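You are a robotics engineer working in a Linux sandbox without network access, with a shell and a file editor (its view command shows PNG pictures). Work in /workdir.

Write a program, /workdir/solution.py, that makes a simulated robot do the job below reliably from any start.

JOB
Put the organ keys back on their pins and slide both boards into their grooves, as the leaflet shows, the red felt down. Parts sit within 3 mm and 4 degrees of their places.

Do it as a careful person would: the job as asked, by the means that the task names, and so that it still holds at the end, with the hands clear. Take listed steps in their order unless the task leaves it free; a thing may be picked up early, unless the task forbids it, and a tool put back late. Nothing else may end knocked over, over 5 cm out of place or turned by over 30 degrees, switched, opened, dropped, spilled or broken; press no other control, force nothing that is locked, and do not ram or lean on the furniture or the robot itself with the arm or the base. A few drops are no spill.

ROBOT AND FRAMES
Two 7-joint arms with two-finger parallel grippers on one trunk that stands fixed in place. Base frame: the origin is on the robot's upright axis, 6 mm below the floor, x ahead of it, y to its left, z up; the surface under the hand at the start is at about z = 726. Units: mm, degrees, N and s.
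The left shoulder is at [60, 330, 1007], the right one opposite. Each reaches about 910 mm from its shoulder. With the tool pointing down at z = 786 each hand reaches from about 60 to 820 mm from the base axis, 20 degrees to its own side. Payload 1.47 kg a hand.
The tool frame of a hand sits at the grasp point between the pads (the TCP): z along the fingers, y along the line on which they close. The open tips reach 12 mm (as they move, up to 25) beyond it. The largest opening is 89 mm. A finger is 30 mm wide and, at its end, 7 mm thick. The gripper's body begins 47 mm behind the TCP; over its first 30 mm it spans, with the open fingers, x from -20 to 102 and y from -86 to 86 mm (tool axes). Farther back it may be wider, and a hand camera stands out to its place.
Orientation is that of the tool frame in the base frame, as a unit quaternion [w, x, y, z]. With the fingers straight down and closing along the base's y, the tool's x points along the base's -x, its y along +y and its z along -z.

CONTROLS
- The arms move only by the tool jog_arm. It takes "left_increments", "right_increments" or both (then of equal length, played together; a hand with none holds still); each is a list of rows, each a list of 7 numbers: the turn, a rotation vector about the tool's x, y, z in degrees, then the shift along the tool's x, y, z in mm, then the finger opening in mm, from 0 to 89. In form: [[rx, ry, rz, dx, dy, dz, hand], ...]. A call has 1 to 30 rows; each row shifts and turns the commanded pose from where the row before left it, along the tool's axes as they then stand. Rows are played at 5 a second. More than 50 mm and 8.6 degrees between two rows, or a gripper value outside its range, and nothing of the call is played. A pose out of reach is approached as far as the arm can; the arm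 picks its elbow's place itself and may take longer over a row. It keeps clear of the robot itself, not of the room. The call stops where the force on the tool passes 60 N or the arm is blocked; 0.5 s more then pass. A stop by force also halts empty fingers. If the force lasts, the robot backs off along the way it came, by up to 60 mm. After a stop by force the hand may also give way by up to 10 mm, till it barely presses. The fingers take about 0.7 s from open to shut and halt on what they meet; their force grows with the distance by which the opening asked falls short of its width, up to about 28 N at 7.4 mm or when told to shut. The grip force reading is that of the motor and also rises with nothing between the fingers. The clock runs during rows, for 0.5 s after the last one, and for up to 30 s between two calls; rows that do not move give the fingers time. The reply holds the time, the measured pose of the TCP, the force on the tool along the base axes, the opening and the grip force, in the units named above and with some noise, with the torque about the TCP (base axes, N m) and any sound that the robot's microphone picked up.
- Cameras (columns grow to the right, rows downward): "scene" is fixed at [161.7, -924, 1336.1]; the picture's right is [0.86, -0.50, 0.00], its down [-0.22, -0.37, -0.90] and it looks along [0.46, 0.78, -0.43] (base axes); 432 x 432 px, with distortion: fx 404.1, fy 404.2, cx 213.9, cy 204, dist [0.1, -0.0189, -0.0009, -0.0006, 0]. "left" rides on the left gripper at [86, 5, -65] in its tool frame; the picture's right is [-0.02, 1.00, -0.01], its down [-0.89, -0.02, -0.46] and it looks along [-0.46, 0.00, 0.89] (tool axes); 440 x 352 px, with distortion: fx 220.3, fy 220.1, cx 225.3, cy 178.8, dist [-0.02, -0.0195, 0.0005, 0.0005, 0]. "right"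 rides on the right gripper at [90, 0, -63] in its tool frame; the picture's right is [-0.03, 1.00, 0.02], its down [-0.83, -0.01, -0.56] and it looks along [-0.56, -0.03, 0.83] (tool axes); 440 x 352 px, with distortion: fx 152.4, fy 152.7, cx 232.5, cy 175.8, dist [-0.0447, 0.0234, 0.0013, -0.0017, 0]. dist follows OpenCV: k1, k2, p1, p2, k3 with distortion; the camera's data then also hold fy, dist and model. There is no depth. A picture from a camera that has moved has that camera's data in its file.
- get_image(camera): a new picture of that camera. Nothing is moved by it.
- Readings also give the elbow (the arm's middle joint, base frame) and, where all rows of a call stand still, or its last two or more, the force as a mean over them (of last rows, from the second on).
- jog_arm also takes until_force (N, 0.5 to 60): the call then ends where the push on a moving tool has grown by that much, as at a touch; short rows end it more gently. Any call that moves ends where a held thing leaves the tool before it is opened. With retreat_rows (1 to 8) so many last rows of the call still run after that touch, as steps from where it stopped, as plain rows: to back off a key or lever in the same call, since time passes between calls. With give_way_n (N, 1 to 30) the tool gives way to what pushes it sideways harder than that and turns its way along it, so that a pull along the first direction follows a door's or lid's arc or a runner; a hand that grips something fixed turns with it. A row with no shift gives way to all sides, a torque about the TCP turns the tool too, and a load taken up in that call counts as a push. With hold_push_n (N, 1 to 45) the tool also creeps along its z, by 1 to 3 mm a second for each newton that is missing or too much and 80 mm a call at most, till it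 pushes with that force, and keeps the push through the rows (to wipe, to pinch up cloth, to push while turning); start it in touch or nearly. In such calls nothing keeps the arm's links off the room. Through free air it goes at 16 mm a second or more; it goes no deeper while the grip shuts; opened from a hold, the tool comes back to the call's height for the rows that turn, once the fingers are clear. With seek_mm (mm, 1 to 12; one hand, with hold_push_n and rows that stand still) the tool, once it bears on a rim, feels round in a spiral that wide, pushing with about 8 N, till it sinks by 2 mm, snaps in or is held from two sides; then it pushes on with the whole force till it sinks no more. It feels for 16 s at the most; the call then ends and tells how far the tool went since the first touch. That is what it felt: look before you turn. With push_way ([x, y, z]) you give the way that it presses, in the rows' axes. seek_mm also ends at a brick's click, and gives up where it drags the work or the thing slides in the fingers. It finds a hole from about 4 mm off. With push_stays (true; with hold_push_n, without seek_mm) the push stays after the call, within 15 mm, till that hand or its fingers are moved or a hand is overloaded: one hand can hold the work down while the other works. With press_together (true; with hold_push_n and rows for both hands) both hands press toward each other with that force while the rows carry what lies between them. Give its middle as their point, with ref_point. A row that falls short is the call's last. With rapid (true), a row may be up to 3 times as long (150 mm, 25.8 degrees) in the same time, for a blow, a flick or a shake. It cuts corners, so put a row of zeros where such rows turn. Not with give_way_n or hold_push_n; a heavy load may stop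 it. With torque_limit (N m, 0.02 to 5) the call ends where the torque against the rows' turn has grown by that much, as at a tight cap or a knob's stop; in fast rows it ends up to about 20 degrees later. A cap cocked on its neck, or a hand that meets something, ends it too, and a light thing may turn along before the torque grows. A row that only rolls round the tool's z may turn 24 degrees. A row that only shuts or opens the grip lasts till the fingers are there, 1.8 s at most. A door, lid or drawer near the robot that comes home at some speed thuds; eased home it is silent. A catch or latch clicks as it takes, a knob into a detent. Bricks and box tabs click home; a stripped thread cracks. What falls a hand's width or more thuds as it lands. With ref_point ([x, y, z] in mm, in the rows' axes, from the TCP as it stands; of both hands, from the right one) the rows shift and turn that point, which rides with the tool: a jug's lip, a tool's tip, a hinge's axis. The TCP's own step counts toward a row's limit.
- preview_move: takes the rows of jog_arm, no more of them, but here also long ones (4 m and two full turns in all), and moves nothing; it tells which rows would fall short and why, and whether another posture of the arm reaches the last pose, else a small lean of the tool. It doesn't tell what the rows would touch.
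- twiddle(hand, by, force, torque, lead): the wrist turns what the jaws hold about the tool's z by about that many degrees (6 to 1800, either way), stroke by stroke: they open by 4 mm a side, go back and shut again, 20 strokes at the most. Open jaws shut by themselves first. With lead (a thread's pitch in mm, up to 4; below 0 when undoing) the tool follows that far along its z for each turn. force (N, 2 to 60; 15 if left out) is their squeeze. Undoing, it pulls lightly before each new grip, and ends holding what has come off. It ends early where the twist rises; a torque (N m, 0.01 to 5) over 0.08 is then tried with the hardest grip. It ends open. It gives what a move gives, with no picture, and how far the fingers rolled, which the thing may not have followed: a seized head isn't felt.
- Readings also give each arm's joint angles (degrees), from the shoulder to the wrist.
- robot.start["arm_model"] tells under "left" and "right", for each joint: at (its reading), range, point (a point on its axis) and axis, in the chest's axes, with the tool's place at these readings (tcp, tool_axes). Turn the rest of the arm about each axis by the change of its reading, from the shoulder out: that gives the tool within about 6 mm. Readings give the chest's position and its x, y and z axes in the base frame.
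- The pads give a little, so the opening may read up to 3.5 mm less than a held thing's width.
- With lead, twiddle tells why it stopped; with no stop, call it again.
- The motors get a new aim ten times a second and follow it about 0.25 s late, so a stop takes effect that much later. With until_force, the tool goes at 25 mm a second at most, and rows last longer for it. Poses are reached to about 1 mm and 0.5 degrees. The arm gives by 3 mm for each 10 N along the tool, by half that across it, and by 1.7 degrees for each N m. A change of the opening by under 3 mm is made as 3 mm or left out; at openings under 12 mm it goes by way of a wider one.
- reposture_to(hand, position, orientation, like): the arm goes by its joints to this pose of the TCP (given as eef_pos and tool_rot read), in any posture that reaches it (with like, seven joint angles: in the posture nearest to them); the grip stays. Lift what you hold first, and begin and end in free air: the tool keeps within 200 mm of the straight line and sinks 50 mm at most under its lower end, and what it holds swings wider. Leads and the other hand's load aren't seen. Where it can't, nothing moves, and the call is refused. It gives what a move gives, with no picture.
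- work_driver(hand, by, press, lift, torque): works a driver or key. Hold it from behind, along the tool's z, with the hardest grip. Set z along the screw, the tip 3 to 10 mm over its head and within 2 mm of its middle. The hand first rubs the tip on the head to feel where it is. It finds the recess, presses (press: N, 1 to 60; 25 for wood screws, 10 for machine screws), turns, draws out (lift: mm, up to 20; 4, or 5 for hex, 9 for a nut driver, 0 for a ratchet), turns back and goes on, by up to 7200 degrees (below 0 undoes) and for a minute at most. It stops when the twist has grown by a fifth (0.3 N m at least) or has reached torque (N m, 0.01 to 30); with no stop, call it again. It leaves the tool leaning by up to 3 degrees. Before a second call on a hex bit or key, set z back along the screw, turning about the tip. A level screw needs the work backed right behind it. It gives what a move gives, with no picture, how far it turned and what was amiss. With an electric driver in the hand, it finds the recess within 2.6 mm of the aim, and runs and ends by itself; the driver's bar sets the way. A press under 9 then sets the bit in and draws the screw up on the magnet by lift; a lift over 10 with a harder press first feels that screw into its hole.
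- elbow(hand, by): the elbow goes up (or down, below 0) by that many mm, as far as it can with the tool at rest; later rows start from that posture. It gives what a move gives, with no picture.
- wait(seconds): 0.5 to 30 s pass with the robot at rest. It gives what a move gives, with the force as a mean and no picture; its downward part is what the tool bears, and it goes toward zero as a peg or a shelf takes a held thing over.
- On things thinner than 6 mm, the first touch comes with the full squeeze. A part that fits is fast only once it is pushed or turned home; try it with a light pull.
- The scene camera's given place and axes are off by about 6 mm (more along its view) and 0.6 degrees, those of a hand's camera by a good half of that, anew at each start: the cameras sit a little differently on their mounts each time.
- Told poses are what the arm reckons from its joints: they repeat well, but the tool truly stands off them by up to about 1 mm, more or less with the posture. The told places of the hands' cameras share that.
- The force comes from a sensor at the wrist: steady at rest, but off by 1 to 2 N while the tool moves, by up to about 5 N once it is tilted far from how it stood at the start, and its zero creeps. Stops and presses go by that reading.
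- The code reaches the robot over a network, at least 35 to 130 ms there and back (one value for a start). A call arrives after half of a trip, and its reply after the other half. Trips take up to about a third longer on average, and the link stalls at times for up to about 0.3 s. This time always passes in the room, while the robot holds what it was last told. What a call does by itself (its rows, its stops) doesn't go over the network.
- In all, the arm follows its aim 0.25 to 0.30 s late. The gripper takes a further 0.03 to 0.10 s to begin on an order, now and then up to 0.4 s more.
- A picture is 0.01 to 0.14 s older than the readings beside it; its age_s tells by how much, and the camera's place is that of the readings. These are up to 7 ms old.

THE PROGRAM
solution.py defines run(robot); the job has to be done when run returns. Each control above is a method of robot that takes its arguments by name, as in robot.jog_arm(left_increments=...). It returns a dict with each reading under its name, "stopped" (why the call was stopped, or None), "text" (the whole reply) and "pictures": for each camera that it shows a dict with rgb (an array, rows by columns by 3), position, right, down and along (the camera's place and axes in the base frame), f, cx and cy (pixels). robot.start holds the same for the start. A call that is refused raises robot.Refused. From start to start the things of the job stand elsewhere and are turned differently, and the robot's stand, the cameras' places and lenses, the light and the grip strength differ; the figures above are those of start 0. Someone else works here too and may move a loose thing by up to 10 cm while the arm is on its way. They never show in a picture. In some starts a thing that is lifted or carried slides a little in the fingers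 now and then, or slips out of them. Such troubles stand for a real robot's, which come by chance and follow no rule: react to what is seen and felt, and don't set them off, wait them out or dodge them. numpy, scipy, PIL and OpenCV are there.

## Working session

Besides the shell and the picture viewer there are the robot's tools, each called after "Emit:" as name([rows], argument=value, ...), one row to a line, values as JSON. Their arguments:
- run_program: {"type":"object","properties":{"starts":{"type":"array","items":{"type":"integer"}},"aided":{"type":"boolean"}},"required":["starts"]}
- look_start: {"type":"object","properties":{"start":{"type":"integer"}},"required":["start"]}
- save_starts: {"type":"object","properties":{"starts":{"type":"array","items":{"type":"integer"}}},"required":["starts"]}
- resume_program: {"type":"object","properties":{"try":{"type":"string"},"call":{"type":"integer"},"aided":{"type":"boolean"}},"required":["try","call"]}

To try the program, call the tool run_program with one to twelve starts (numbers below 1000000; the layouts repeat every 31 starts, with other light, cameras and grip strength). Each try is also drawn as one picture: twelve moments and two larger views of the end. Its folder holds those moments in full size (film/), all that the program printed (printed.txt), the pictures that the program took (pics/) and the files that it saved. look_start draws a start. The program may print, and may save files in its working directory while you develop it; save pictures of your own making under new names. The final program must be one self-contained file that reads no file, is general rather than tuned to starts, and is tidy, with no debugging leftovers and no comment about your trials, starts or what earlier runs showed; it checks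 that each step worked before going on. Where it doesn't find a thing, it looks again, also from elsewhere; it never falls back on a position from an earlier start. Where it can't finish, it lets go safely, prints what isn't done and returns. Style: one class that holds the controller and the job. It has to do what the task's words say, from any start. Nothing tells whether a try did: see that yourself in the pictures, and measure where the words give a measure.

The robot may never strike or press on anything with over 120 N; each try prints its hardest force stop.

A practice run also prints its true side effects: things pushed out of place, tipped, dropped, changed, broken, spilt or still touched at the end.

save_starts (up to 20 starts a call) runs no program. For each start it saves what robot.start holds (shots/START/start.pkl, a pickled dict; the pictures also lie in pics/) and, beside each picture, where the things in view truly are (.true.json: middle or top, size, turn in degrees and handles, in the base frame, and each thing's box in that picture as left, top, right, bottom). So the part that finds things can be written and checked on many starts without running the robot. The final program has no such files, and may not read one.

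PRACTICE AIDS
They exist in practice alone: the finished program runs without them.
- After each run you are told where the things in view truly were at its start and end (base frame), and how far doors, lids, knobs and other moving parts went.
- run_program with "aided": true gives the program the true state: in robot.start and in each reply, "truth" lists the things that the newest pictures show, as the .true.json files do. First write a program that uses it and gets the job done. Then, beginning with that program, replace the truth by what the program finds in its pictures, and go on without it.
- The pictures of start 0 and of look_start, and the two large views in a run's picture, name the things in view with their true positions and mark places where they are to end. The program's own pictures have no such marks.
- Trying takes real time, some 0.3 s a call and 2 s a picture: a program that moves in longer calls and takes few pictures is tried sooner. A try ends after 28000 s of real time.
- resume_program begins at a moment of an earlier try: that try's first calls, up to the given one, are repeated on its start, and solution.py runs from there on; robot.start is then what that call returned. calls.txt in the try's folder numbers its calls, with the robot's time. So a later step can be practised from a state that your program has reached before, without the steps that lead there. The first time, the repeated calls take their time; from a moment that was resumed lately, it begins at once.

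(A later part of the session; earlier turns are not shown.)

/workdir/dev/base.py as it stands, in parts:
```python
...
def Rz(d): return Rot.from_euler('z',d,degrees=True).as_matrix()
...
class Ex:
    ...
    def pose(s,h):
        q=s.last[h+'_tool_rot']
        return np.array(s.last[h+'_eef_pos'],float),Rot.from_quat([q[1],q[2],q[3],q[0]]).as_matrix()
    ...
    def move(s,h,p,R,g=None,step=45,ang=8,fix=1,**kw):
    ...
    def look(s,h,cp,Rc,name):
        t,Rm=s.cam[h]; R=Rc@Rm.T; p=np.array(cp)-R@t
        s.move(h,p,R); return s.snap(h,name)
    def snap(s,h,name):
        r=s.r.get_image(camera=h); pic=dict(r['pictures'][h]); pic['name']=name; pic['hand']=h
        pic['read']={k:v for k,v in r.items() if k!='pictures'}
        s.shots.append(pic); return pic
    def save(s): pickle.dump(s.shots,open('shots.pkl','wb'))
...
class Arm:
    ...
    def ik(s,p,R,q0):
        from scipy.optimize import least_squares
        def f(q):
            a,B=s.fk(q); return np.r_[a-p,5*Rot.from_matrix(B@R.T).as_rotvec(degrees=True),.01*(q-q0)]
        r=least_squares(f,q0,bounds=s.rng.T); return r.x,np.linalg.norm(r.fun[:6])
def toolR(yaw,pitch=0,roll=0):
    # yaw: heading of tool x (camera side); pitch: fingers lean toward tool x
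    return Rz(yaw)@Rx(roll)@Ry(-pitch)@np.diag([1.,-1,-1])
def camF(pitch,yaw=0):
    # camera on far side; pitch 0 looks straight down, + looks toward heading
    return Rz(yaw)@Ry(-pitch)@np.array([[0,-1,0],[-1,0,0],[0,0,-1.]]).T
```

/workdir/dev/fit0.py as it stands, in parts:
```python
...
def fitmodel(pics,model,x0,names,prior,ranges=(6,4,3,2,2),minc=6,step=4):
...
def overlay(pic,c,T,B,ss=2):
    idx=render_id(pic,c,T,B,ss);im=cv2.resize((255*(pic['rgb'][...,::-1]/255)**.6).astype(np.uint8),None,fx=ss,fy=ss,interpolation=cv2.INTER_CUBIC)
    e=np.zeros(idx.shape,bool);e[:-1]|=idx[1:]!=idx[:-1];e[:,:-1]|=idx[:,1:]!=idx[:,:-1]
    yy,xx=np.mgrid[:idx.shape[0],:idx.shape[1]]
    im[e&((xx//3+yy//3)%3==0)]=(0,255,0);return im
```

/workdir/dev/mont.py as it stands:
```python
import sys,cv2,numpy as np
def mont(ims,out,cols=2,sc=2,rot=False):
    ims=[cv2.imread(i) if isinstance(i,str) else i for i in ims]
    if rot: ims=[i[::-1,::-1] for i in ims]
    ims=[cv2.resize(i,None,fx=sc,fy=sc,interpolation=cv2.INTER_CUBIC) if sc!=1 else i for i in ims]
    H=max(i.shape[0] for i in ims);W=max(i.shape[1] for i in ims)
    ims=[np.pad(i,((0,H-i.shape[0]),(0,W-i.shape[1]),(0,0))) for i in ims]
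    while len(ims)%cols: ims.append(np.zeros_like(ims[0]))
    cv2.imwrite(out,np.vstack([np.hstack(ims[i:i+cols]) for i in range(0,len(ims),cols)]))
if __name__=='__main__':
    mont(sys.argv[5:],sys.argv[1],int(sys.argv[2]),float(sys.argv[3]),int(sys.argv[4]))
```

View /workdir/tmp/a.png

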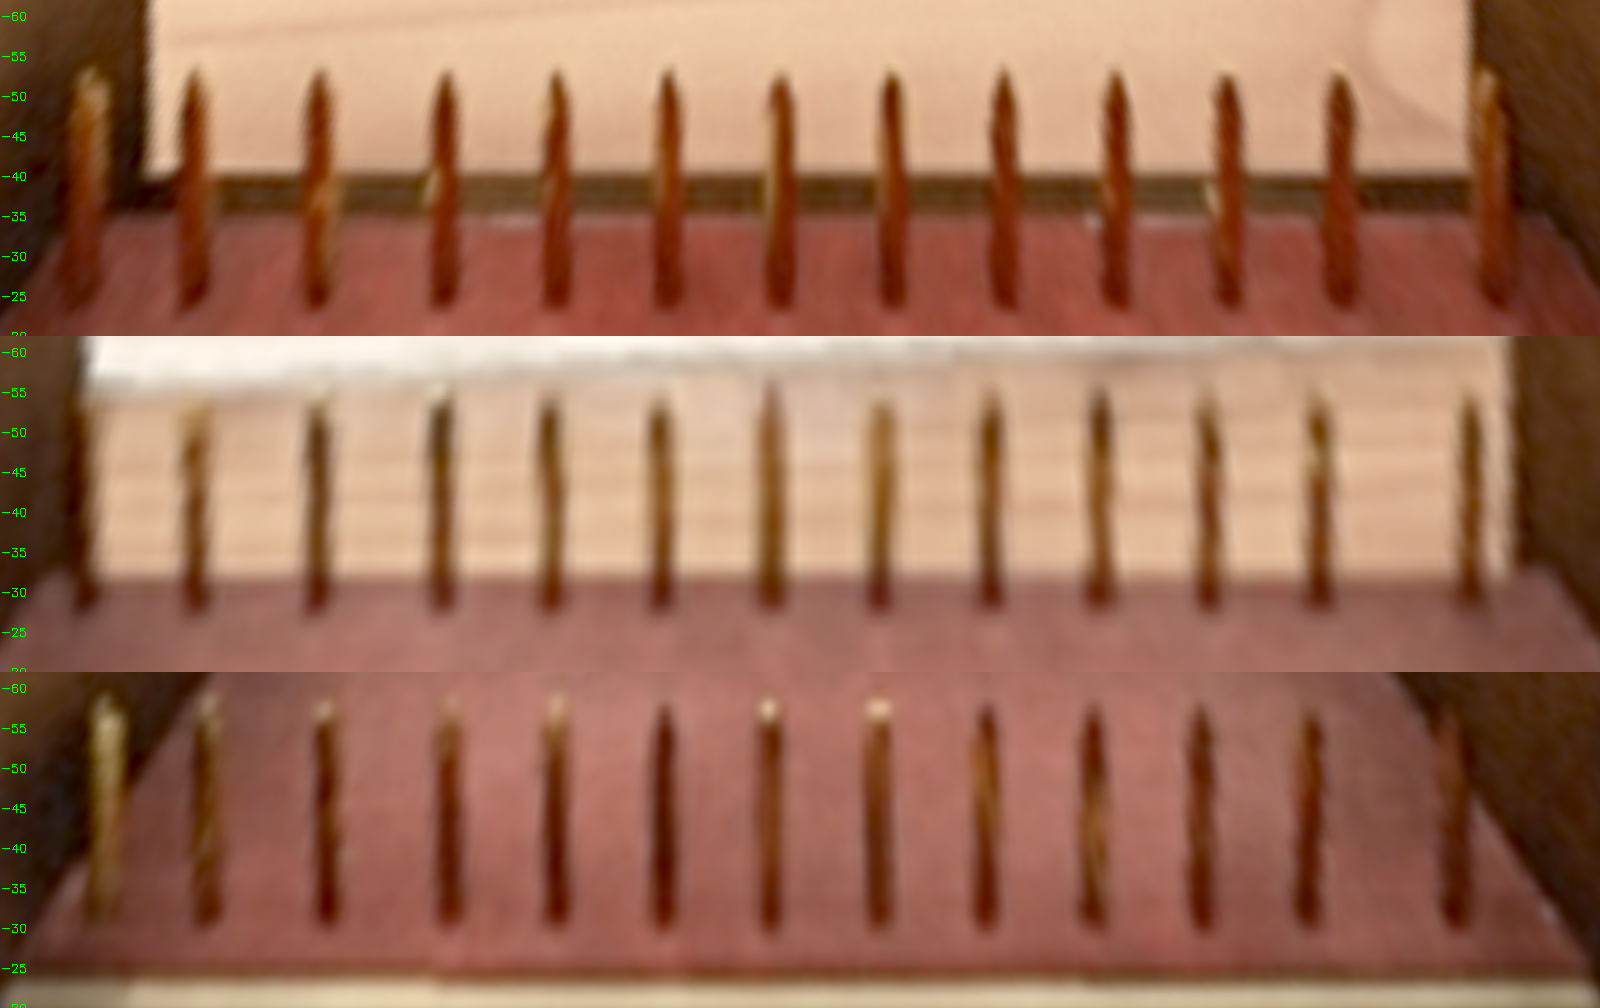

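```bash
cd /workdir; cat dev/base.py > solution.py; cat >> solution.py <<'EOF'
def quat(R):
    q=Rot.from_matrix(R).as_quat(); return [float(q[3]),*map(float,q[:3])]
def run(robot):
    np.set_printoptions(precision=2,suppress=True,linewidth=200)
    e=Ex(robot)
    for h,sg in(('left',1),('right',-1)):
        a=Arm(robot.start,h); p=np.array([500,sg*330,1000.]);R=toolR(0,20)
        q,_=a.ik(p,R,np.array([0,20,0,100,0,50,0.]))
        e.last=robot.reposture_to(hand=h,position=p.tolist(),orientation=quat(R),like=q.tolist())
    h='right'
    P=np.array([640,-370,850.]);R=toolR(10,20)
    def show(t):
        p,Q=e.pose(h);print(t,p-P,Rot.from_matrix(Q@R.T).as_rotvec(degrees=True),e.last[h+'_ft_force'],e.last[h+'_moment'],e.last[h+'_grip_width'],e.last[h+'_finger_force'],e.last['clock'],e.last['stopped'])
    e.move(h,P,R,fix=0);show('move')
    for i in range(3): e.last=robot.wait(seconds=.5);show('wait')
    def jog(d,n=0,rv=(0,0,0),**kw):
        e.last=robot.jog_arm(right_increments=[[*map(float,R.T@rv),*map(float,R.T@d),e.g[h]]]+[[0]*6+[e.g[h]]]*n,**kw);show(f'jog {d} {rv} {n}')
    for i in range(3): jog([0,0,0])
    for i in range(4): jog([0,.3,0])
    for i in range(4): jog([0,-.3,0],2)
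    for i in range(2): jog([1,0,0])
    for i in range(2): jog([0,0,-1])
    for i in range(3): jog([0,0,0],0,(0,0,.2))
    jog([0,40,0],0);jog([0,-40,0],0);jog([0,40,0],3);jog([0,-40,0],3);jog([0,0,40],3);jog([0,0,-40],3)
    for g in(30,16,13,10,0,16): e.g[h]=g;jog([0,0,0])
    e.g[h]=89
    e.look(h,[600,-450,900],camF(0,10),'k')
    e.look(h,[700,-450,900],camF(0,10),'k')
    e.look(h,[640,-300,900],camF(-10,10),'k')
    e.look(h,[640,-380,900],camF(0,90),'k')
    e.look(h,[640,-530,880],camF(20,100),'k')
    e.move(h,[500,-400,950],toolR(0,0))
    h='left'
    for y in(170,300):
        e.look(h,[630,y,900],camF(0,-10),'k')
        e.look(h,[740,y,900],camF(0,-10),'k')
    e.look(h,[680,240,950],camF(0,-100),'k')
    e.look(h,[680,340,900],camF(20,-100),'k')
    e.look(h,[680,240,950],camF(-20,80),'k')
    e.look(h,[680,240,1000],camF(-10,0),'k')
    # pick the D key
    R=toolR(-10,0);P=np.array([670,222,750+25-10.])
    e.move(h,P+[0,0,60],R,30);e.move(h,P,R,30,step=15);show('down')
    e.move(h,P,R,0,fix=0);show('shut');print(e.last['text'])
    e.move(h,P+[0,0,100],R,0,fix=0);show('up');e.last=robot.wait(seconds=1);show('wait');e.snap(h,'held')
    e.move(h,[420,60,950],toolR(0,0))
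    e.move(h,[420,0,950],toolR(0,0,-80))
    e.move('right',[420,-300,950],toolR(0,0,70))
    t,Rm=e.cam['right']
    e.move('right',[330,-70,930],toolR(0,10,85));e.snap('right','under')
    e.move('right',[380,-100,980],toolR(0,10,50));e.snap('right','under')
    e.save()
    print('.'*1500)
EOF
```

```text
(no output)
```

Emit:
run_program(starts=[0])

```text
start 0: the program ran to its end; ended at 103 s after 79 calls; force stops 0; side effects: octave d is still touched; picture: runs/006_start0/film.png
truly, at the start (base frame, mm): key frame middle [617.0, -38.0, 763.0], turned -101.0 degrees; white organ key middle [686.0, 314.0, 741.0], turned 80.0 degrees; black organ key middle [629.0, -250.0, 747.0], turned 103.0 degrees; white organ key middle [670.0, 222.0, 741.0], turned 80.0 degrees; black organ key middle [620.0, -305.0, 747.0], turned 95.0 degrees; white organ key middle [640.0, -457.0, 741.0], turned 99.0 degrees; white organ key middle [669.0, 129.0, 741.0], turned 73.0 degrees; black organ key middle [633.0, -332.0, 747.0], turned 95.0 degrees; white organ key middle [697.0, 348.0, 741.0], turned 85.0 degrees; black organ key middle [821.0, 218.0, 747.0], turned -10.0 degrees; white organ key middle [661.0, 175.0, 741.0], turned 80.0 degrees; black organ key middle [655.0, -402.0, 747.0], turned 101.0 degrees; white organ key middle [681.0, 281.0, 741.0], turned -97.0 degrees; white organ key middle [635.0, -502.0, 741.0], turned 99.0 degrees; low front board middle [768.0, -383.0, 743.0], turned 102.0 degrees; felted stop board middle [628.0, -367.0, 750.0], turned -172.0 degrees
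truly, at the end (base frame, mm): key frame middle [617.0, -38.0, 763.0], turned -101.0 degrees; white organ key middle [686.0, 314.0, 741.0], turned 80.0 degrees; black organ key middle [629.0, -250.0, 747.0], turned 103.0 degrees; white organ key middle [420.0, -25.0, 945.0], turned 90.0 degrees; black organ key middle [620.0, -305.0, 747.0], turned 95.0 degrees; white organ key middle [640.0, -457.0, 741.0], turned 99.0 degrees; white organ key middle [668.0, 129.0, 741.0], turned 73.0 degrees; black organ key middle [633.0, -332.0, 747.0], turned 95.0 degrees; white organ key middle [696.0, 348.0, 741.0], turned 85.0 degrees; black organ key middle [820.0, 218.0, 747.0], turned -10.0 degrees; white organ key middle [661.0, 176.0, 741.0], turned 80.0 degrees; black organ key middle [655.0, -402.0, 747.0], turned 101.0 degrees; white organ key middle [680.0, 281.0, 741.0], turned -97.0 degrees; white organ key middle [635.0, -502.0, 741.0], turned 99.0 degrees; low front board middle [768.0, -383.0, 743.0], turned 102.0 degrees; felted stop board middle [628.0, -367.0, 750.0], turned -172.0 degrees
f: [210.0, -200.0]
chest position: [0.1, 0.1, 1006.9]
chest axes: [[1.0, 0.0, 0.0001], [0.0, 1.0, 0.0], [-0.0001, 0.0, 1.0]]
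move left [670. 222. 865.] err [ 0.4 -0.6 -1.2] 0.6 None t 89.1 [] [-15.4, 40.0, 34.7, 84.7, -24.4, 63.3, 13.8]
up [ 0.4 -0.6 98.8] [ 0.26  0.32 -0.44] [-0.2, -0.2, -0.2] [0.02, -0.04, 0.02] 15.6 28.4 89.1 None
wait [ 0.3 -0.3 99.4] [ 0.26  0.32 -0.44] [-0.3, -0.1, -0.4] [0.01, -0.04, 0.02] 15.6 27.7 90.7 None
move left [420  60 950] err [ 0.1 -0.9 -0.4] 0.28 None t 92.9 [] [-14.8, -3.9, 50.8, 122.7, 3.7, 59.9, 34.3]
move left [420   0 950] err [ 0.8  0.2 -0.3] 0.16 None t 95.6 [] [-8.9, 5.1, 26.4, 141.3, 97.9, 70.0, -56.1]
move right [ 420 -300  950] err [ 0.1 -1.1  0.1] 0.31 None t 98.8 [] [-24.2, 4.9, -5.7, 132.8, 54.8, 93.8, -54.3]
move right [330 -70 930] err [-0.5  0.5  1.1] 0.28 None t 100.8 [] [-3.5, -12.0, 12.1, 168.3, 106.2, 80.5, -67.5]
move right [ 380 -100  980] err [ 1.3 -0.5 -0.4] 0.17 None t 102.5 [] [-7.2, -32.7, 22.0, 154.9, 75.4, 57.8, -27.4]
............................................................................................................................................................................................................................................................................................................................................................................................................................................................................................................................................................................................................................................................................................................................................................................................................................................................................................................................................................................................................................................................................................................................................................................................................................................................................................................................................................................................................................................................................................................................................................
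```

```bash
cd /workdir; R=runs/006_start0; grep -v -E "^(left_|right_|chest|clock|move [lr])" $R/printed.txt | cut -c1-170; P=($(ls $R/pics/*.png | grep -v 000_)); echo ${#P[@]}; python3 dev/mont.py tmp/a.png 3 1.4 0 ${P[1]} ${P[2]} ${P[4]} ${P[13]} ${P[14]} ${P[15]}
```

```text
move [-0.4 -0.6  0.1] [-0.28 -0.03 -0.49] [-0.1, 0.1, -0.3] [-0.01, -0.02, 0.0] 88.7 0.0 9.1 None
wait [-0.3 -0.5  0.5] [-0.29 -0.14 -0.38] [0.1, 0.1, 0.0] [0.0, 0.01, 0.01] 88.7 0.1 10.2 None
wait [-0.3 -0.5  0.5] [-0.29 -0.14 -0.38] [0.1, 0.2, 0.1] [-0.03, 0.01, 0.01] 88.7 0.0 11.4 None
wait [-0.3 -0.5  0.5] [-0.29 -0.14 -0.38] [0.2, 0.2, 0.0] [-0.04, 0.02, 0.0] 88.7 0.1 12.5 None
jog [0, 0, 0] (0, 0, 0) 0 [-0.3 -0.5  0.5] [-0.29 -0.14 -0.38] [0.1, 0.2, 0.1] [-0.02, 0.02, 0.01] 88.7 0.0 13.3 None
jog [0, 0, 0] (0, 0, 0) 0 [-0.3 -0.5  0.5] [-0.29 -0.14 -0.38] [0.1, 0.1, 0.0] [-0.01, 0.0, 0.01] 88.7 0.0 14.2 None
jog [0, 0, 0] (0, 0, 0) 0 [-0.3 -0.5  0.5] [-0.29 -0.14 -0.38] [0.1, 0.0, 0.1] [0.0, 0.01, 0.02] 88.7 0.0 15.0 None
jog [0, 0.3, 0] (0, 0, 0) 0 [-0.3 -0.5  0.5] [-0.27 -0.14 -0.49] [0.0, 0.1, 0.1] [0.0, 0.0, 0.01] 88.7 0.1 15.9 None
jog [0, 0.3, 0] (0, 0, 0) 0 [-0.3 -0.5  0.5] [-0.27 -0.14 -0.49] [0.0, 0.0, 0.1] [-0.01, -0.01, 0.0] 88.7 0.0 16.7 None
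jog [0, 0.3, 0] (0, 0, 0) 0 [-0.1  0.8  0.5] [-0.23 -0.14 -0.02] [0.0, 0.4, 0.1] [-0.05, 0.0, 0.0] 88.7 0.0 17.6 None
jog [0, 0.3, 0] (0, 0, 0) 0 [0.1 0.6 0.5] [-0.23 -0.14 -0.02] [0.2, 0.1, 0.2] [-0.02, 0.02, 0.02] 88.7 0.1 18.4 None
jog [0, -0.3, 0] (0, 0, 0) 2 [0.1 0.6 0.5] [-0.23 -0.14 -0.02] [0.1, 0.1, 0.3] [-0.01, 0.02, 0.01] 88.7 0.0 19.6 None
jog [0, -0.3, 0] (0, 0, 0) 2 [-0.3 -0.2  0.7] [-0.23 -0.14 -0.02] [0.1, 0.0, 0.2] [0.01, 0.02, 0.0] 88.7 0.1 20.9 None
jog [0, -0.3, 0] (0, 0, 0) 2 [-0.3 -0.3  0.7] [-0.23 -0.14 -0.02] [0.0, 0.0, 0.1] [0.0, 0.0, 0.01] 88.7 0.0 22.1 None
jog [0, -0.3, 0] (0, 0, 0) 2 [-0.3 -0.3  0.7] [-0.23 -0.14 -0.02] [0.1, 0.0, 0.1] [0.0, 0.0, 0.0] 88.7 0.1 23.3 None
jog [1, 0, 0] (0, 0, 0) 0 [ 0.7 -0.8  0.4] [-0.23 -0.14 -0.02] [0.0, 0.1, 0.2] [-0.02, 0.01, 0.0] 88.7 0.1 24.1 None
jog [1, 0, 0] (0, 0, 0) 0 [ 2.  -0.3  1.7] [-0.23 -0.14 -0.02] [-0.1, 0.0, 0.1] [0.0, -0.02, 0.0] 88.7 0.1 25.0 None
jog [0, 0, -1] (0, 0, 0) 0 [ 1.8 -0.4  0.3] [-0.23 -0.14 -0.02] [0.1, 0.0, 0.1] [0.0, 0.02, 0.01] 88.7 0.0 25.8 None
jog [0, 0, -1] (0, 0, 0) 0 [ 1.8 -0.4 -0.7] [-0.23 -0.14 -0.02] [-0.1, 0.0, 0.0] [0.0, -0.01, -0.01] 88.7 0.1 26.6 None
jog [0, 0, 0] (0, 0, 0.2) 0 [ 1.8 -0.4 -0.6] [-0.23 -0.14 -0.02] [0.2, 0.0, 0.0] [0.01, 0.03, 0.0] 88.7 0.0 27.5 None
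jog [0, 0, 0] (0, 0, 0.2) 0 [ 1.8 -0.4 -0.6] [-0.23 -0.14 -0.02] [0.1, 0.0, 0.1] [0.01, 0.03, 0.0] 88.7 0.0 28.3 None
jog [0, 0, 0] (0, 0, 0.2) 0 [ 1.8 -0.4 -0.6] [-0.31 -0.16  0.44] [0.1, 0.0, 0.1] [0.0, 0.02, 0.0] 88.7 0.1 29.1 None
jog [0, 40, 0] (0, 0, 0) 0 [ 2.  37.7 -1.2] [-0.31 -0.16  0.44] [-0.1, 0.1, 0.1] [-0.01, 0.0, 0.0] 88.7 0.1 30.8 None
jog [0, -40, 0] (0, 0, 0) 0 [ 2.5  0.3 -0.7] [-0.31 -0.16  0.44] [0.0, -0.1, 0.1] [0.01, 0.0, 0.01] 88.7 0.1 32.4 None
jog [0, 40, 0] (0, 0, 0) 3 [ 1.6 38.3 -1.1] [-0.31 -0.16  0.44] [-0.1, 0.0, 0.2] [-0.01, -0.01, 0.0] 88.7 0.1 34.7 None
jog [0, -40, 0] (0, 0, 0) 3 [ 2.5 -1.1 -0.9] [-0.31 -0.16  0.44] [0.0, 0.1, 0.1] [-0.02, 0.0, 0.0] 88.7 0.0 36.1 None
jog [0, 0, 40] (0, 0, 0) 3 [ 1.6 -1.3 39.8] [-0.31 -0.16  0.44] [-0.1, 0.0, 0.1] [0.0, -0.01, 0.01] 88.7 0.1 37.5 None
jog [0, 0, -40] (0, 0, 0) 3 [ 1.7 -1.  -1.1] [-0.31 -0.16  0.44] [0.0, -0.1, 0.3] [0.0, 0.0, 0.02] 88.7 0.1 39.0 None
jog [0, 0, 0] (0, 0, 0) 0 [ 1.8 -1.  -1. ] [-0.31 -0.16  0.44] [0.0, -0.1, 0.3] [0.01, 0.0, 0.02] 29.9 0.0 40.2 None
jog [0, 0, 0] (0, 0, 0) 0 [ 1.7 -1.  -1. ] [-0.31 -0.16  0.44] [0.0, -0.2, 0.2] [0.02, 0.0, 0.01] 16.0 0.1 41.3 None
jog [0, 0, 0] (0, 0, 0) 0 [ 1.7 -1.  -1. ] [-0.31 -0.16  0.44] [-0.1, 0.0, 0.3] [0.0, -0.01, 0.01] 12.9 0.1 42.6 None
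jog [0, 0, 0] (0, 0, 0) 0 [ 1.7 -1.  -1. ] [-0.31 -0.16  0.44] [-0.1, 0.0, 0.2] [-0.01, -0.01, 0.0] 9.9 0.2 44.0 None
jog [0, 0, 0] (0, 0, 0) 0 [ 1.8 -1.  -1. ] [-0.31 -0.16  0.44] [0.0, 0.0, 0.2] [-0.01, 0.01, 0.01] 0.0 22.9 45.0 None
jog [0, 0, 0] (0, 0, 0) 0 [ 1.7 -1.  -1. ] [-0.31 -0.16  0.44] [0.0, -0.1, 0.2] [0.01, 0.0, 0.01] 16.0 0.0 46.1 None
down [ 0.4  0.4 -0.3] [-0.01 -0.11  0.24] [0.0, -0.1, 0.1] [0.0, -0.01, 0.01] 29.6 0.1 86.2 None
shut [0.1 0.2 1.6] [-0.28 -0.55  0.24] [0.1, 0.4, 3.5] [0.0, 0.17, -0.05] 15.6 28.5 87.7 None
left joints allow a turn about the tool's z of: [210.0, -200.0]
up [ 0.4 -0.6 98.8] [ 0.26  0.32 -0.44] [-0.2, -0.2, -0.2] [0.02, -0.04, 0.02] 15.6 28.4 89.1 None
wait [ 0.3 -0.3 99.4] [ 0.26  0.32 -0.44] [-0.3, -0.1, -0.4] [0.01, -0.04, 0.02] 15.6 27.7 90.7 None
..........................................................................................................................................................................
16
```

View /workdir/tmp/a.png

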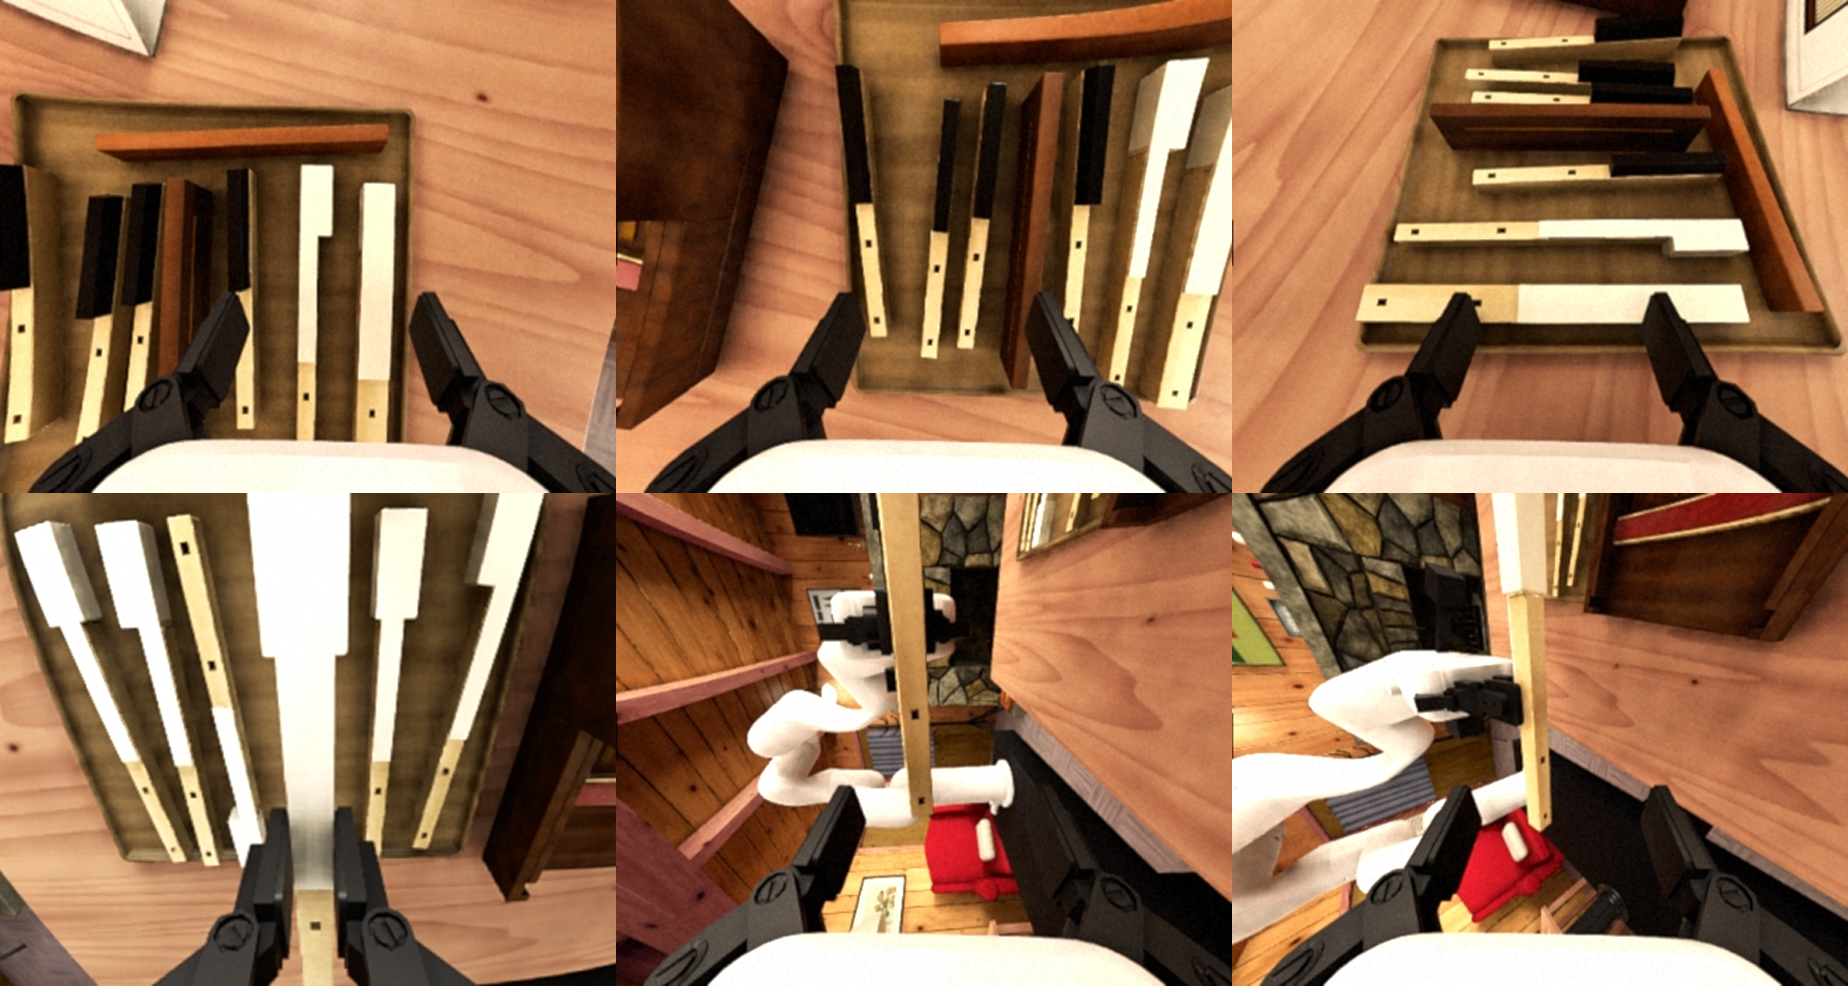

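```bash
cd /workdir; cat > tmp/fitkeys.py <<'EOF'
import sys; sys.path.insert(0,'dev')
import fit0
from fit0 import *
from mont import mont
S=pickle.load(open('runs/006_start0/shots.pkl','rb'))
fm=fit0.fingermask
def fm2(pic):
    m=fm(pic)
    if pic['hand']=='right':
        cv2.fillPoly(m,[np.array([(155,203),(172,203),(184,238),(160,310),(310,305),(288,238),(296,203),(316,203),(440,325),(440,352),(20,352)])],1)
    return m
fit0.fingermask=fm2
def run(pics,cal,kind,x,y,yaw,**kw):
    D=dict(zip('cx cy cz ra rb rc'.split(),cal));D.update(x=x,y=y,z=732,yaw=yaw)
    if kind=='w': D.update(L=120,H=18,w=6.15,hl=11.15,hr=-11.15,hx=-70,cov=24,h1=47,h2=107,hw=2,hh=2.7)
    if kind=='b': D.update(L=94.5,H=18,w=6.15,cw=5.3,ca=-94,cb=-5,ch=29,h1=21.5,h2=81.5,hw=2,hh=2.7)
    if kind=='p': D.update(L=102.5,w=6,H=22)
    D.update(kw)
    def model(x):
        d=type('D',(),dict(zip(D,x)))
        if kind=='w': B=[[(d.cov,-d.w,0),(d.L,d.w,d.H)],[(d.hx,-d.w,0),(d.cov,d.w,d.H)],[(-d.L,d.hr,0),(d.hx,d.hl,d.H)]];mat=[1,2,2]
        if kind=='b': B=[[(-d.L,-d.w,0),(d.L,d.w,d.H)],[(d.ca,-d.cw,d.H),(d.cb,d.cw,d.ch)]];mat=[1,2]
        if kind=='p': B=[[(-d.L,-d.w,0),(d.L,d.w,d.H)]];mat=[1]
        else:
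            for h in(d.h1,d.h2): B.append([(h-d.hh,-d.hw,d.H-1),(h+d.hh,d.hw,d.H)]);mat.append(5)
        return np.array(B),mat,(Rz(d.yaw),x[6:9]),x[:6]
    x0=np.array(list(D.values()),float);pr=np.full(len(x0),3.);pr[8]=.05;pr[:3]=.05 if pics[0]['hand']=='left' else 1;pr[3:6]=.02
    x=fitmodel(pics,model,x0,list(D),pr,ranges=(4,3,2,1.5),step=2)
    return model(x)
cl=[-.26,.7,-.43,-.15,-.04,0];L=S[5:13];R=S[:5]
run(L,cl,'w',670,222,170,w=7.8)
run(L,cl,'w',697,346.4,175,hl=9.5,hr=-12.8)
run(L,cl,'w',661,176.6,170,hl=12.8,hr=-9.5)
run(L,cl,'w',685,309,170,hl=6.15,hr=-16.2)
m=run(R,[0]*6,'w',639,-452,189,hr=-6.15,hl=16.2);cr=m[3]
run(R,cr,'w',635,-502,189,w=11.1)
m1=run(R,cr,'b',655,-402,191)
m2=run(R,cr,'b',620,-305,185)
m3=run(R,cr,'p',768,-383,102)
m4=run(R,cr,'p',628,-367,8,H=36)
mont([overlay(R[4],m1[3],m1[2],m1[0],4)[240:640,500:1500],overlay(R[2],m2[3],m2[2],m2[0],4)[140:1140,600:1400].transpose(1,0,2)],'tmp/a.png',1,1)
EOF
python3 tmp/fitkeys.py | grep '{' | tr -d "':"
```

```text
{cx 0.61, cy 2.15, cz 2.33, ra 0.02, rb -0.19, rc -0.21, x 670.46, y 221.99, z 731.99, yaw 169.73, L 119.42, H 15.43, w 8.13, hl 11.12, hr -11.66, hx -69.33, cov 26.2, h1 23.94, h2 105.62, hw 1.8, hh 2.43}
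{cx 0.06, cy 0.71, cz -0.43, ra -0.31, rb -0.04, rc -0.07, x 697.33, y 346.54, z 733.62, yaw 175.66, L 120.72, H 15.03, w 6.33, hl 9.87, hr -12.93, hx -69.85, cov 26.07, h1 46.7, h2 106.9, hw 1.91, hh 2.69}
{cx -0.25, cy 0.89, cz 1.16, ra -0.33, rb -0.02, rc -0.27, x 662.66, y 177.69, z 732.0, yaw 169.74, L 119.68, H 15.83, w 6.29, hl 12.76, hr -10.08, hx -69.75, cov 26.05, h1 46.28, h2 105.77, hw 1.73, hh 2.58}
{cx 0.12, cy 0.69, cz -0.44, ra -0.34, rb -0.04, rc -0.01, x 686.1, y 309.27, z 733.68, yaw 169.81, L 120.2, H 15.44, w 6.38, hl 6.29, hr -16.38, hx -69.61, cov 24.97, h1 46.4, h2 106.44, hw 1.91, hh 2.65}
{cx 6.13, cy -2.48, cz 1.63, ra -0.42, rb -0.99, rc -0.24, x 639.19, y -451.43, z 732.97, yaw 189.42, L 119.04, H 15.13, w 6.26, hl 16.3, hr -6.15, hx -69.5, cov 19.83, h1 45.58, h2 105.18, hw 1.87, hh 2.63}
{cx 6.33, cy -2.04, cz 4.84, ra -0.42, rb -0.99, rc 0.09, x 635.13, y -500.37, z 730.24, yaw 188.39, L 117.76, H 16.61, w 11.11, hl 10.87, hr -11.03, hx -70.0, cov 23.96, h1 46.0, h2 107.34, hw 1.99, hh 2.76}
{cx 3.84, cy -2.1, cz -0.58, ra -0.23, rb -0.1, rc -0.25, x 655.33, y -401.56, z 733.23, yaw 191.24, L 94.19, H 15.12, w 5.95, cw 5.15, ca -95.78, cb -8.15, ch 26.72, h1 20.25, h2 80.27, hw 1.92, hh 2.73}
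{cx 4.01, cy -1.47, cz -2.61, ra 0.01, rb -0.12, rc -0.25, x 619.25, y -305.28, z 732.0, yaw 184.84, L 93.7, H 18.18, w 6.13, cw 4.82, ca -92.82, cb -8.52, ch 30.8, h1 19.83, h2 79.79, hw 1.85, hh 2.66}
{cx 4.62, cy -0.91, cz 1.53, ra 0.18, rb -0.27, rc -0.52, x 766.99, y -382.57, z 732.0, yaw 102.3, L 101.26, w 5.82, H 21.02}
{cx 4.74, cy -1.72, cz 0.28, ra -0.1, rb -0.41, rc -0.25, x 627.9, y -366.66, z 732.0, yaw 7.99, L 101.41, w 5.83, H 35.15}
```

View /workdir/tmp/a.png

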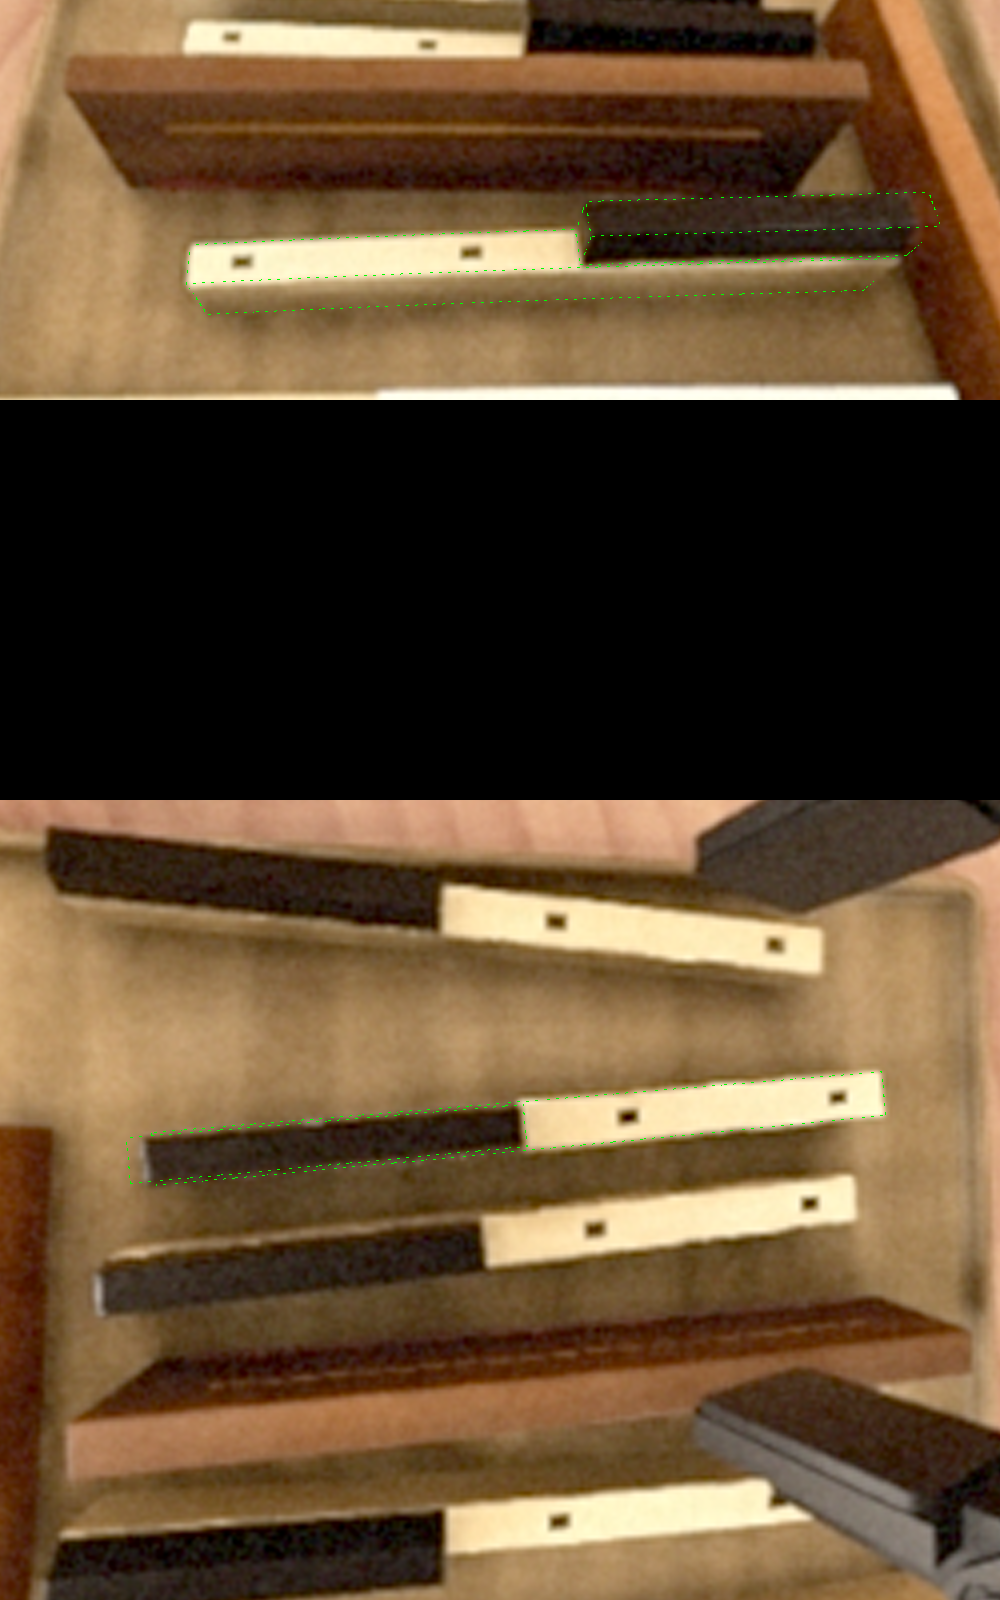

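```bash
cd /workdir
cat dev/base.py > solution.py; cat >> solution.py <<'EOF'
def quat(R):
    q=Rot.from_matrix(R).as_quat(); return [float(q[3]),*map(float,q[:3])]
def run(robot):
    np.set_printoptions(precision=2,suppress=True,linewidth=200)
    e=Ex(robot); rng=np.random.default_rng(0)
    for h,sg in(('left',1),('right',-1)):
        a=Arm(robot.start,h); p=np.array([500,sg*330,1000.]);R=toolR(0,20)
        q,_=a.ik(p,R,np.array([0,20,0,100,0,50,0.]))
        e.last=robot.reposture_to(hand=h,position=p.tolist(),orientation=quat(R),like=q.tolist())
    h='right'
    def err():
        p,Q=e.pose(h);return np.r_[p-P,Rot.from_matrix(Q@R.T).as_rotvec(degrees=True)]
    def path(pts,**kw):
        d=np.diff(np.array(pts,float),axis=0)
        e.last=robot.jog_arm(right_increments=[[*map(float,R.T@x[3:]),*map(float,R.T@x[:3]),e.g[h]] for x in d],**kw)
    Z=np.zeros(6);up=np.array([0,0,1.,0,0,0])
    for P,R in((np.array([640,-40,850.]),toolR(-10,22)),(np.array([560,-60,850.]),toolR(80,15))):
        e.move(h,P,R,fix=0);print('start',err())
        for i in range(5):
            c=-err();path([Z,c+8*up,c+4*up,c,c,c]);print('ilc',err())
        path([Z,[10,10,10,2,2,2],Z,Z]);print('kick',err())
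        for i in range(5):
            c=-err()*.7;path([Z,c,c]);print('plain',err())
        path([Z,[10,10,10,2,2,2],Z,Z]);print('kick',err())
        for i in range(5):
            c=-err()*(i>0);v=np.array([1.5,2,1,.7,.7,.7]);path([Z]+[c+v*(-1)**k*(1-k/10) for k in range(11) for _ in(0,1)]+[c]);print('dither',err())
        for i in range(5):
            c=-err()*(i>0);v=np.array([2,3,6,1,1,1]);path([Z,c+v,c+v,c+v/2,c+v/4,c,c,c]);print('ilc2',err())
        for i in range(4):
            path([Z,-2*up,-2*up]);P=P-[0,0,2];print('down',err())
    P=np.array([400,-150,800.]);R=toolR(0,0)
    e.move(h,P,R,0)
    for g,st,f in((0,2,3),(0,1,2),(14,1,2),(30,1,2)):
        e.g[h]=g;path([Z,Z]);path([Z,Z,Z,Z])
        path([-st*up*k for k in range(31)],until_force=f);print('touch',g,e.last['right_eef_pos'],e.last['right_ft_force'],e.last['stopped'],e.last['clock'])
        e.last=robot.wait(seconds=.5);print(e.last['right_eef_pos'],e.last['right_ft_force'],e.last['right_moment'])
        for k in range(2):
            path([Z,-up,-up,-up]);print(e.last['right_eef_pos'],e.last['right_ft_force'],e.last['right_moment'])
        path([Z,10*up])
    for pit,rl in((25,0),(-25,0),(0,30),(0,50)):
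        e.move(h,P,R,14);R=toolR(90,pit,0) if not rl else toolR(0,0,rl);e.move(h,P,R,14);e.move(h,P-[0,0,35],R,14)
        path([-up*k for k in range(31)],until_force=2);print('touch',pit,rl,e.last['right_eef_pos'],e.last['right_ft_force'],e.last['stopped'],e.last['clock'])
        for k in range(2):
            path([Z,-up,-up,-up]);print(e.last['right_eef_pos'],e.last['right_ft_force'],e.last['right_moment'])
    print(e.last['text'][-300:])
    e.move(h,P,R,14)
    print(' '*1500)
EOF
```

```text
(no output)
```

Emit:
run_program(starts=[0], aided=true)

```text
start 0: the program ran to its end; ended at 214 s after 113 calls; force stops 0; side effects: none; picture: runs/007_start0/film.png
truly, at the start (base frame, mm): key frame middle [617.0, -38.0, 763.0], turned -101.0 degrees; white organ key middle [686.0, 314.0, 741.0], turned 80.0 degrees; black organ key middle [629.0, -250.0, 747.0], turned 103.0 degrees; white organ key middle [670.0, 222.0, 741.0], turned 80.0 degrees; black organ key middle [620.0, -305.0, 747.0], turned 95.0 degrees; white organ key middle [640.0, -457.0, 741.0], turned 99.0 degrees; white organ key middle [669.0, 129.0, 741.0], turned 73.0 degrees; black organ key middle [633.0, -332.0, 747.0], turned 95.0 degrees; white organ key middle [697.0, 348.0, 741.0], turned 85.0 degrees; black organ key middle [821.0, 218.0, 747.0], turned -10.0 degrees; white organ key middle [661.0, 175.0, 741.0], turned 80.0 degrees; black organ key middle [655.0, -402.0, 747.0], turned 101.0 degrees; white organ key middle [681.0, 281.0, 741.0], turned -97.0 degrees; white organ key middle [635.0, -502.0, 741.0], turned 99.0 degrees; low front board middle [768.0, -383.0, 743.0], turned 102.0 degrees; felted stop board middle [628.0, -367.0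, 750.0], turned -172.0 degrees
truly, at the end (base frame, mm): key frame middle [617.0, -38.0, 763.0], turned -101.0 degrees; white organ key middle [686.0, 314.0, 741.0], turned 80.0 degrees; black organ key middle [629.0, -250.0, 747.0], turned 103.0 degrees; white organ key middle [670.0, 222.0, 741.0], turned 80.0 degrees; black organ key middle [620.0, -305.0, 747.0], turned 95.0 degrees; white organ key middle [640.0, -457.0, 741.0], turned 99.0 degrees; white organ key middle [669.0, 129.0, 741.0], turned 73.0 degrees; black organ key middle [633.0, -332.0, 747.0], turned 95.0 degrees; white organ key middle [697.0, 348.0, 741.0], turned 85.0 degrees; black organ key middle [821.0, 218.0, 747.0], turned -10.0 degrees; white organ key middle [661.0, 175.0, 741.0], turned 80.0 degrees; black organ key middle [655.0, -402.0, 747.0], turned 101.0 degrees; white organ key middle [681.0, 281.0, 741.0], turned -97.0 degrees; white organ key middle [635.0, -502.0, 741.0], turned 99.0 degrees; low front board middle [768.0, -383.0, 743.0], turned 102.0 degrees; felted stop board middle [628.0, -367.0, 750.0], turned -172.0 degrees
3]
move right [ 400. -150.  765.] err [-0.9 -0.9 -0.4] 0.26 None t 206.1 [] [-19.1, 16.7, 25.6, 146.5, 76.4, 44.2, -63.8]
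touch 0 50 [399.1, -151.4, 752.7] [0.1, -0.6, 0.8] stopped in row 15 (right hand): the force on the tool changed by as much as was asked; the commanded pose now lies on the row's line, as far along as the tool got 209.7
[399.1, -151.5, 752.5] [-0.4, -0.8, 3.1] [0.01, 0.04, 0.0]
[399.0, -152.2, 751.8] [-0.9, -2.0, 4.6] [-0.03, 0.04, 0.02]
6
right_finger_force: 0.0
right_joint angles: [-18.9, 19.5, 25.3, 145.7, 77.2, 42.8, -66.0]
right_elbow: [202.0, -355.2, 1267.0]
right joints allow a turn about the tool's z of: [240.0, -110.0]
chest position: [-0.0, 0.1, 1006.9]
chest axes: [[1.0, 0.0, 0.0001], [0.0, 1.0, 0.0], [-0.0001, 0.0, 1.0]]
move right [ 400. -150.  800.] err [-1.3  0.6 -1.6] 0.33 None t 213.2 [] [-19.2, 8.9, 25.9, 148.4, 74.1, 47.9, -57.8]
move right [ 400. -150.  800.] err [ 1.7 -0.3  0.5] 0.31 None t 214.1 [] [-19.6, 9.0, 25.7, 148.0, 73.9, 48.6, -58.0]
```

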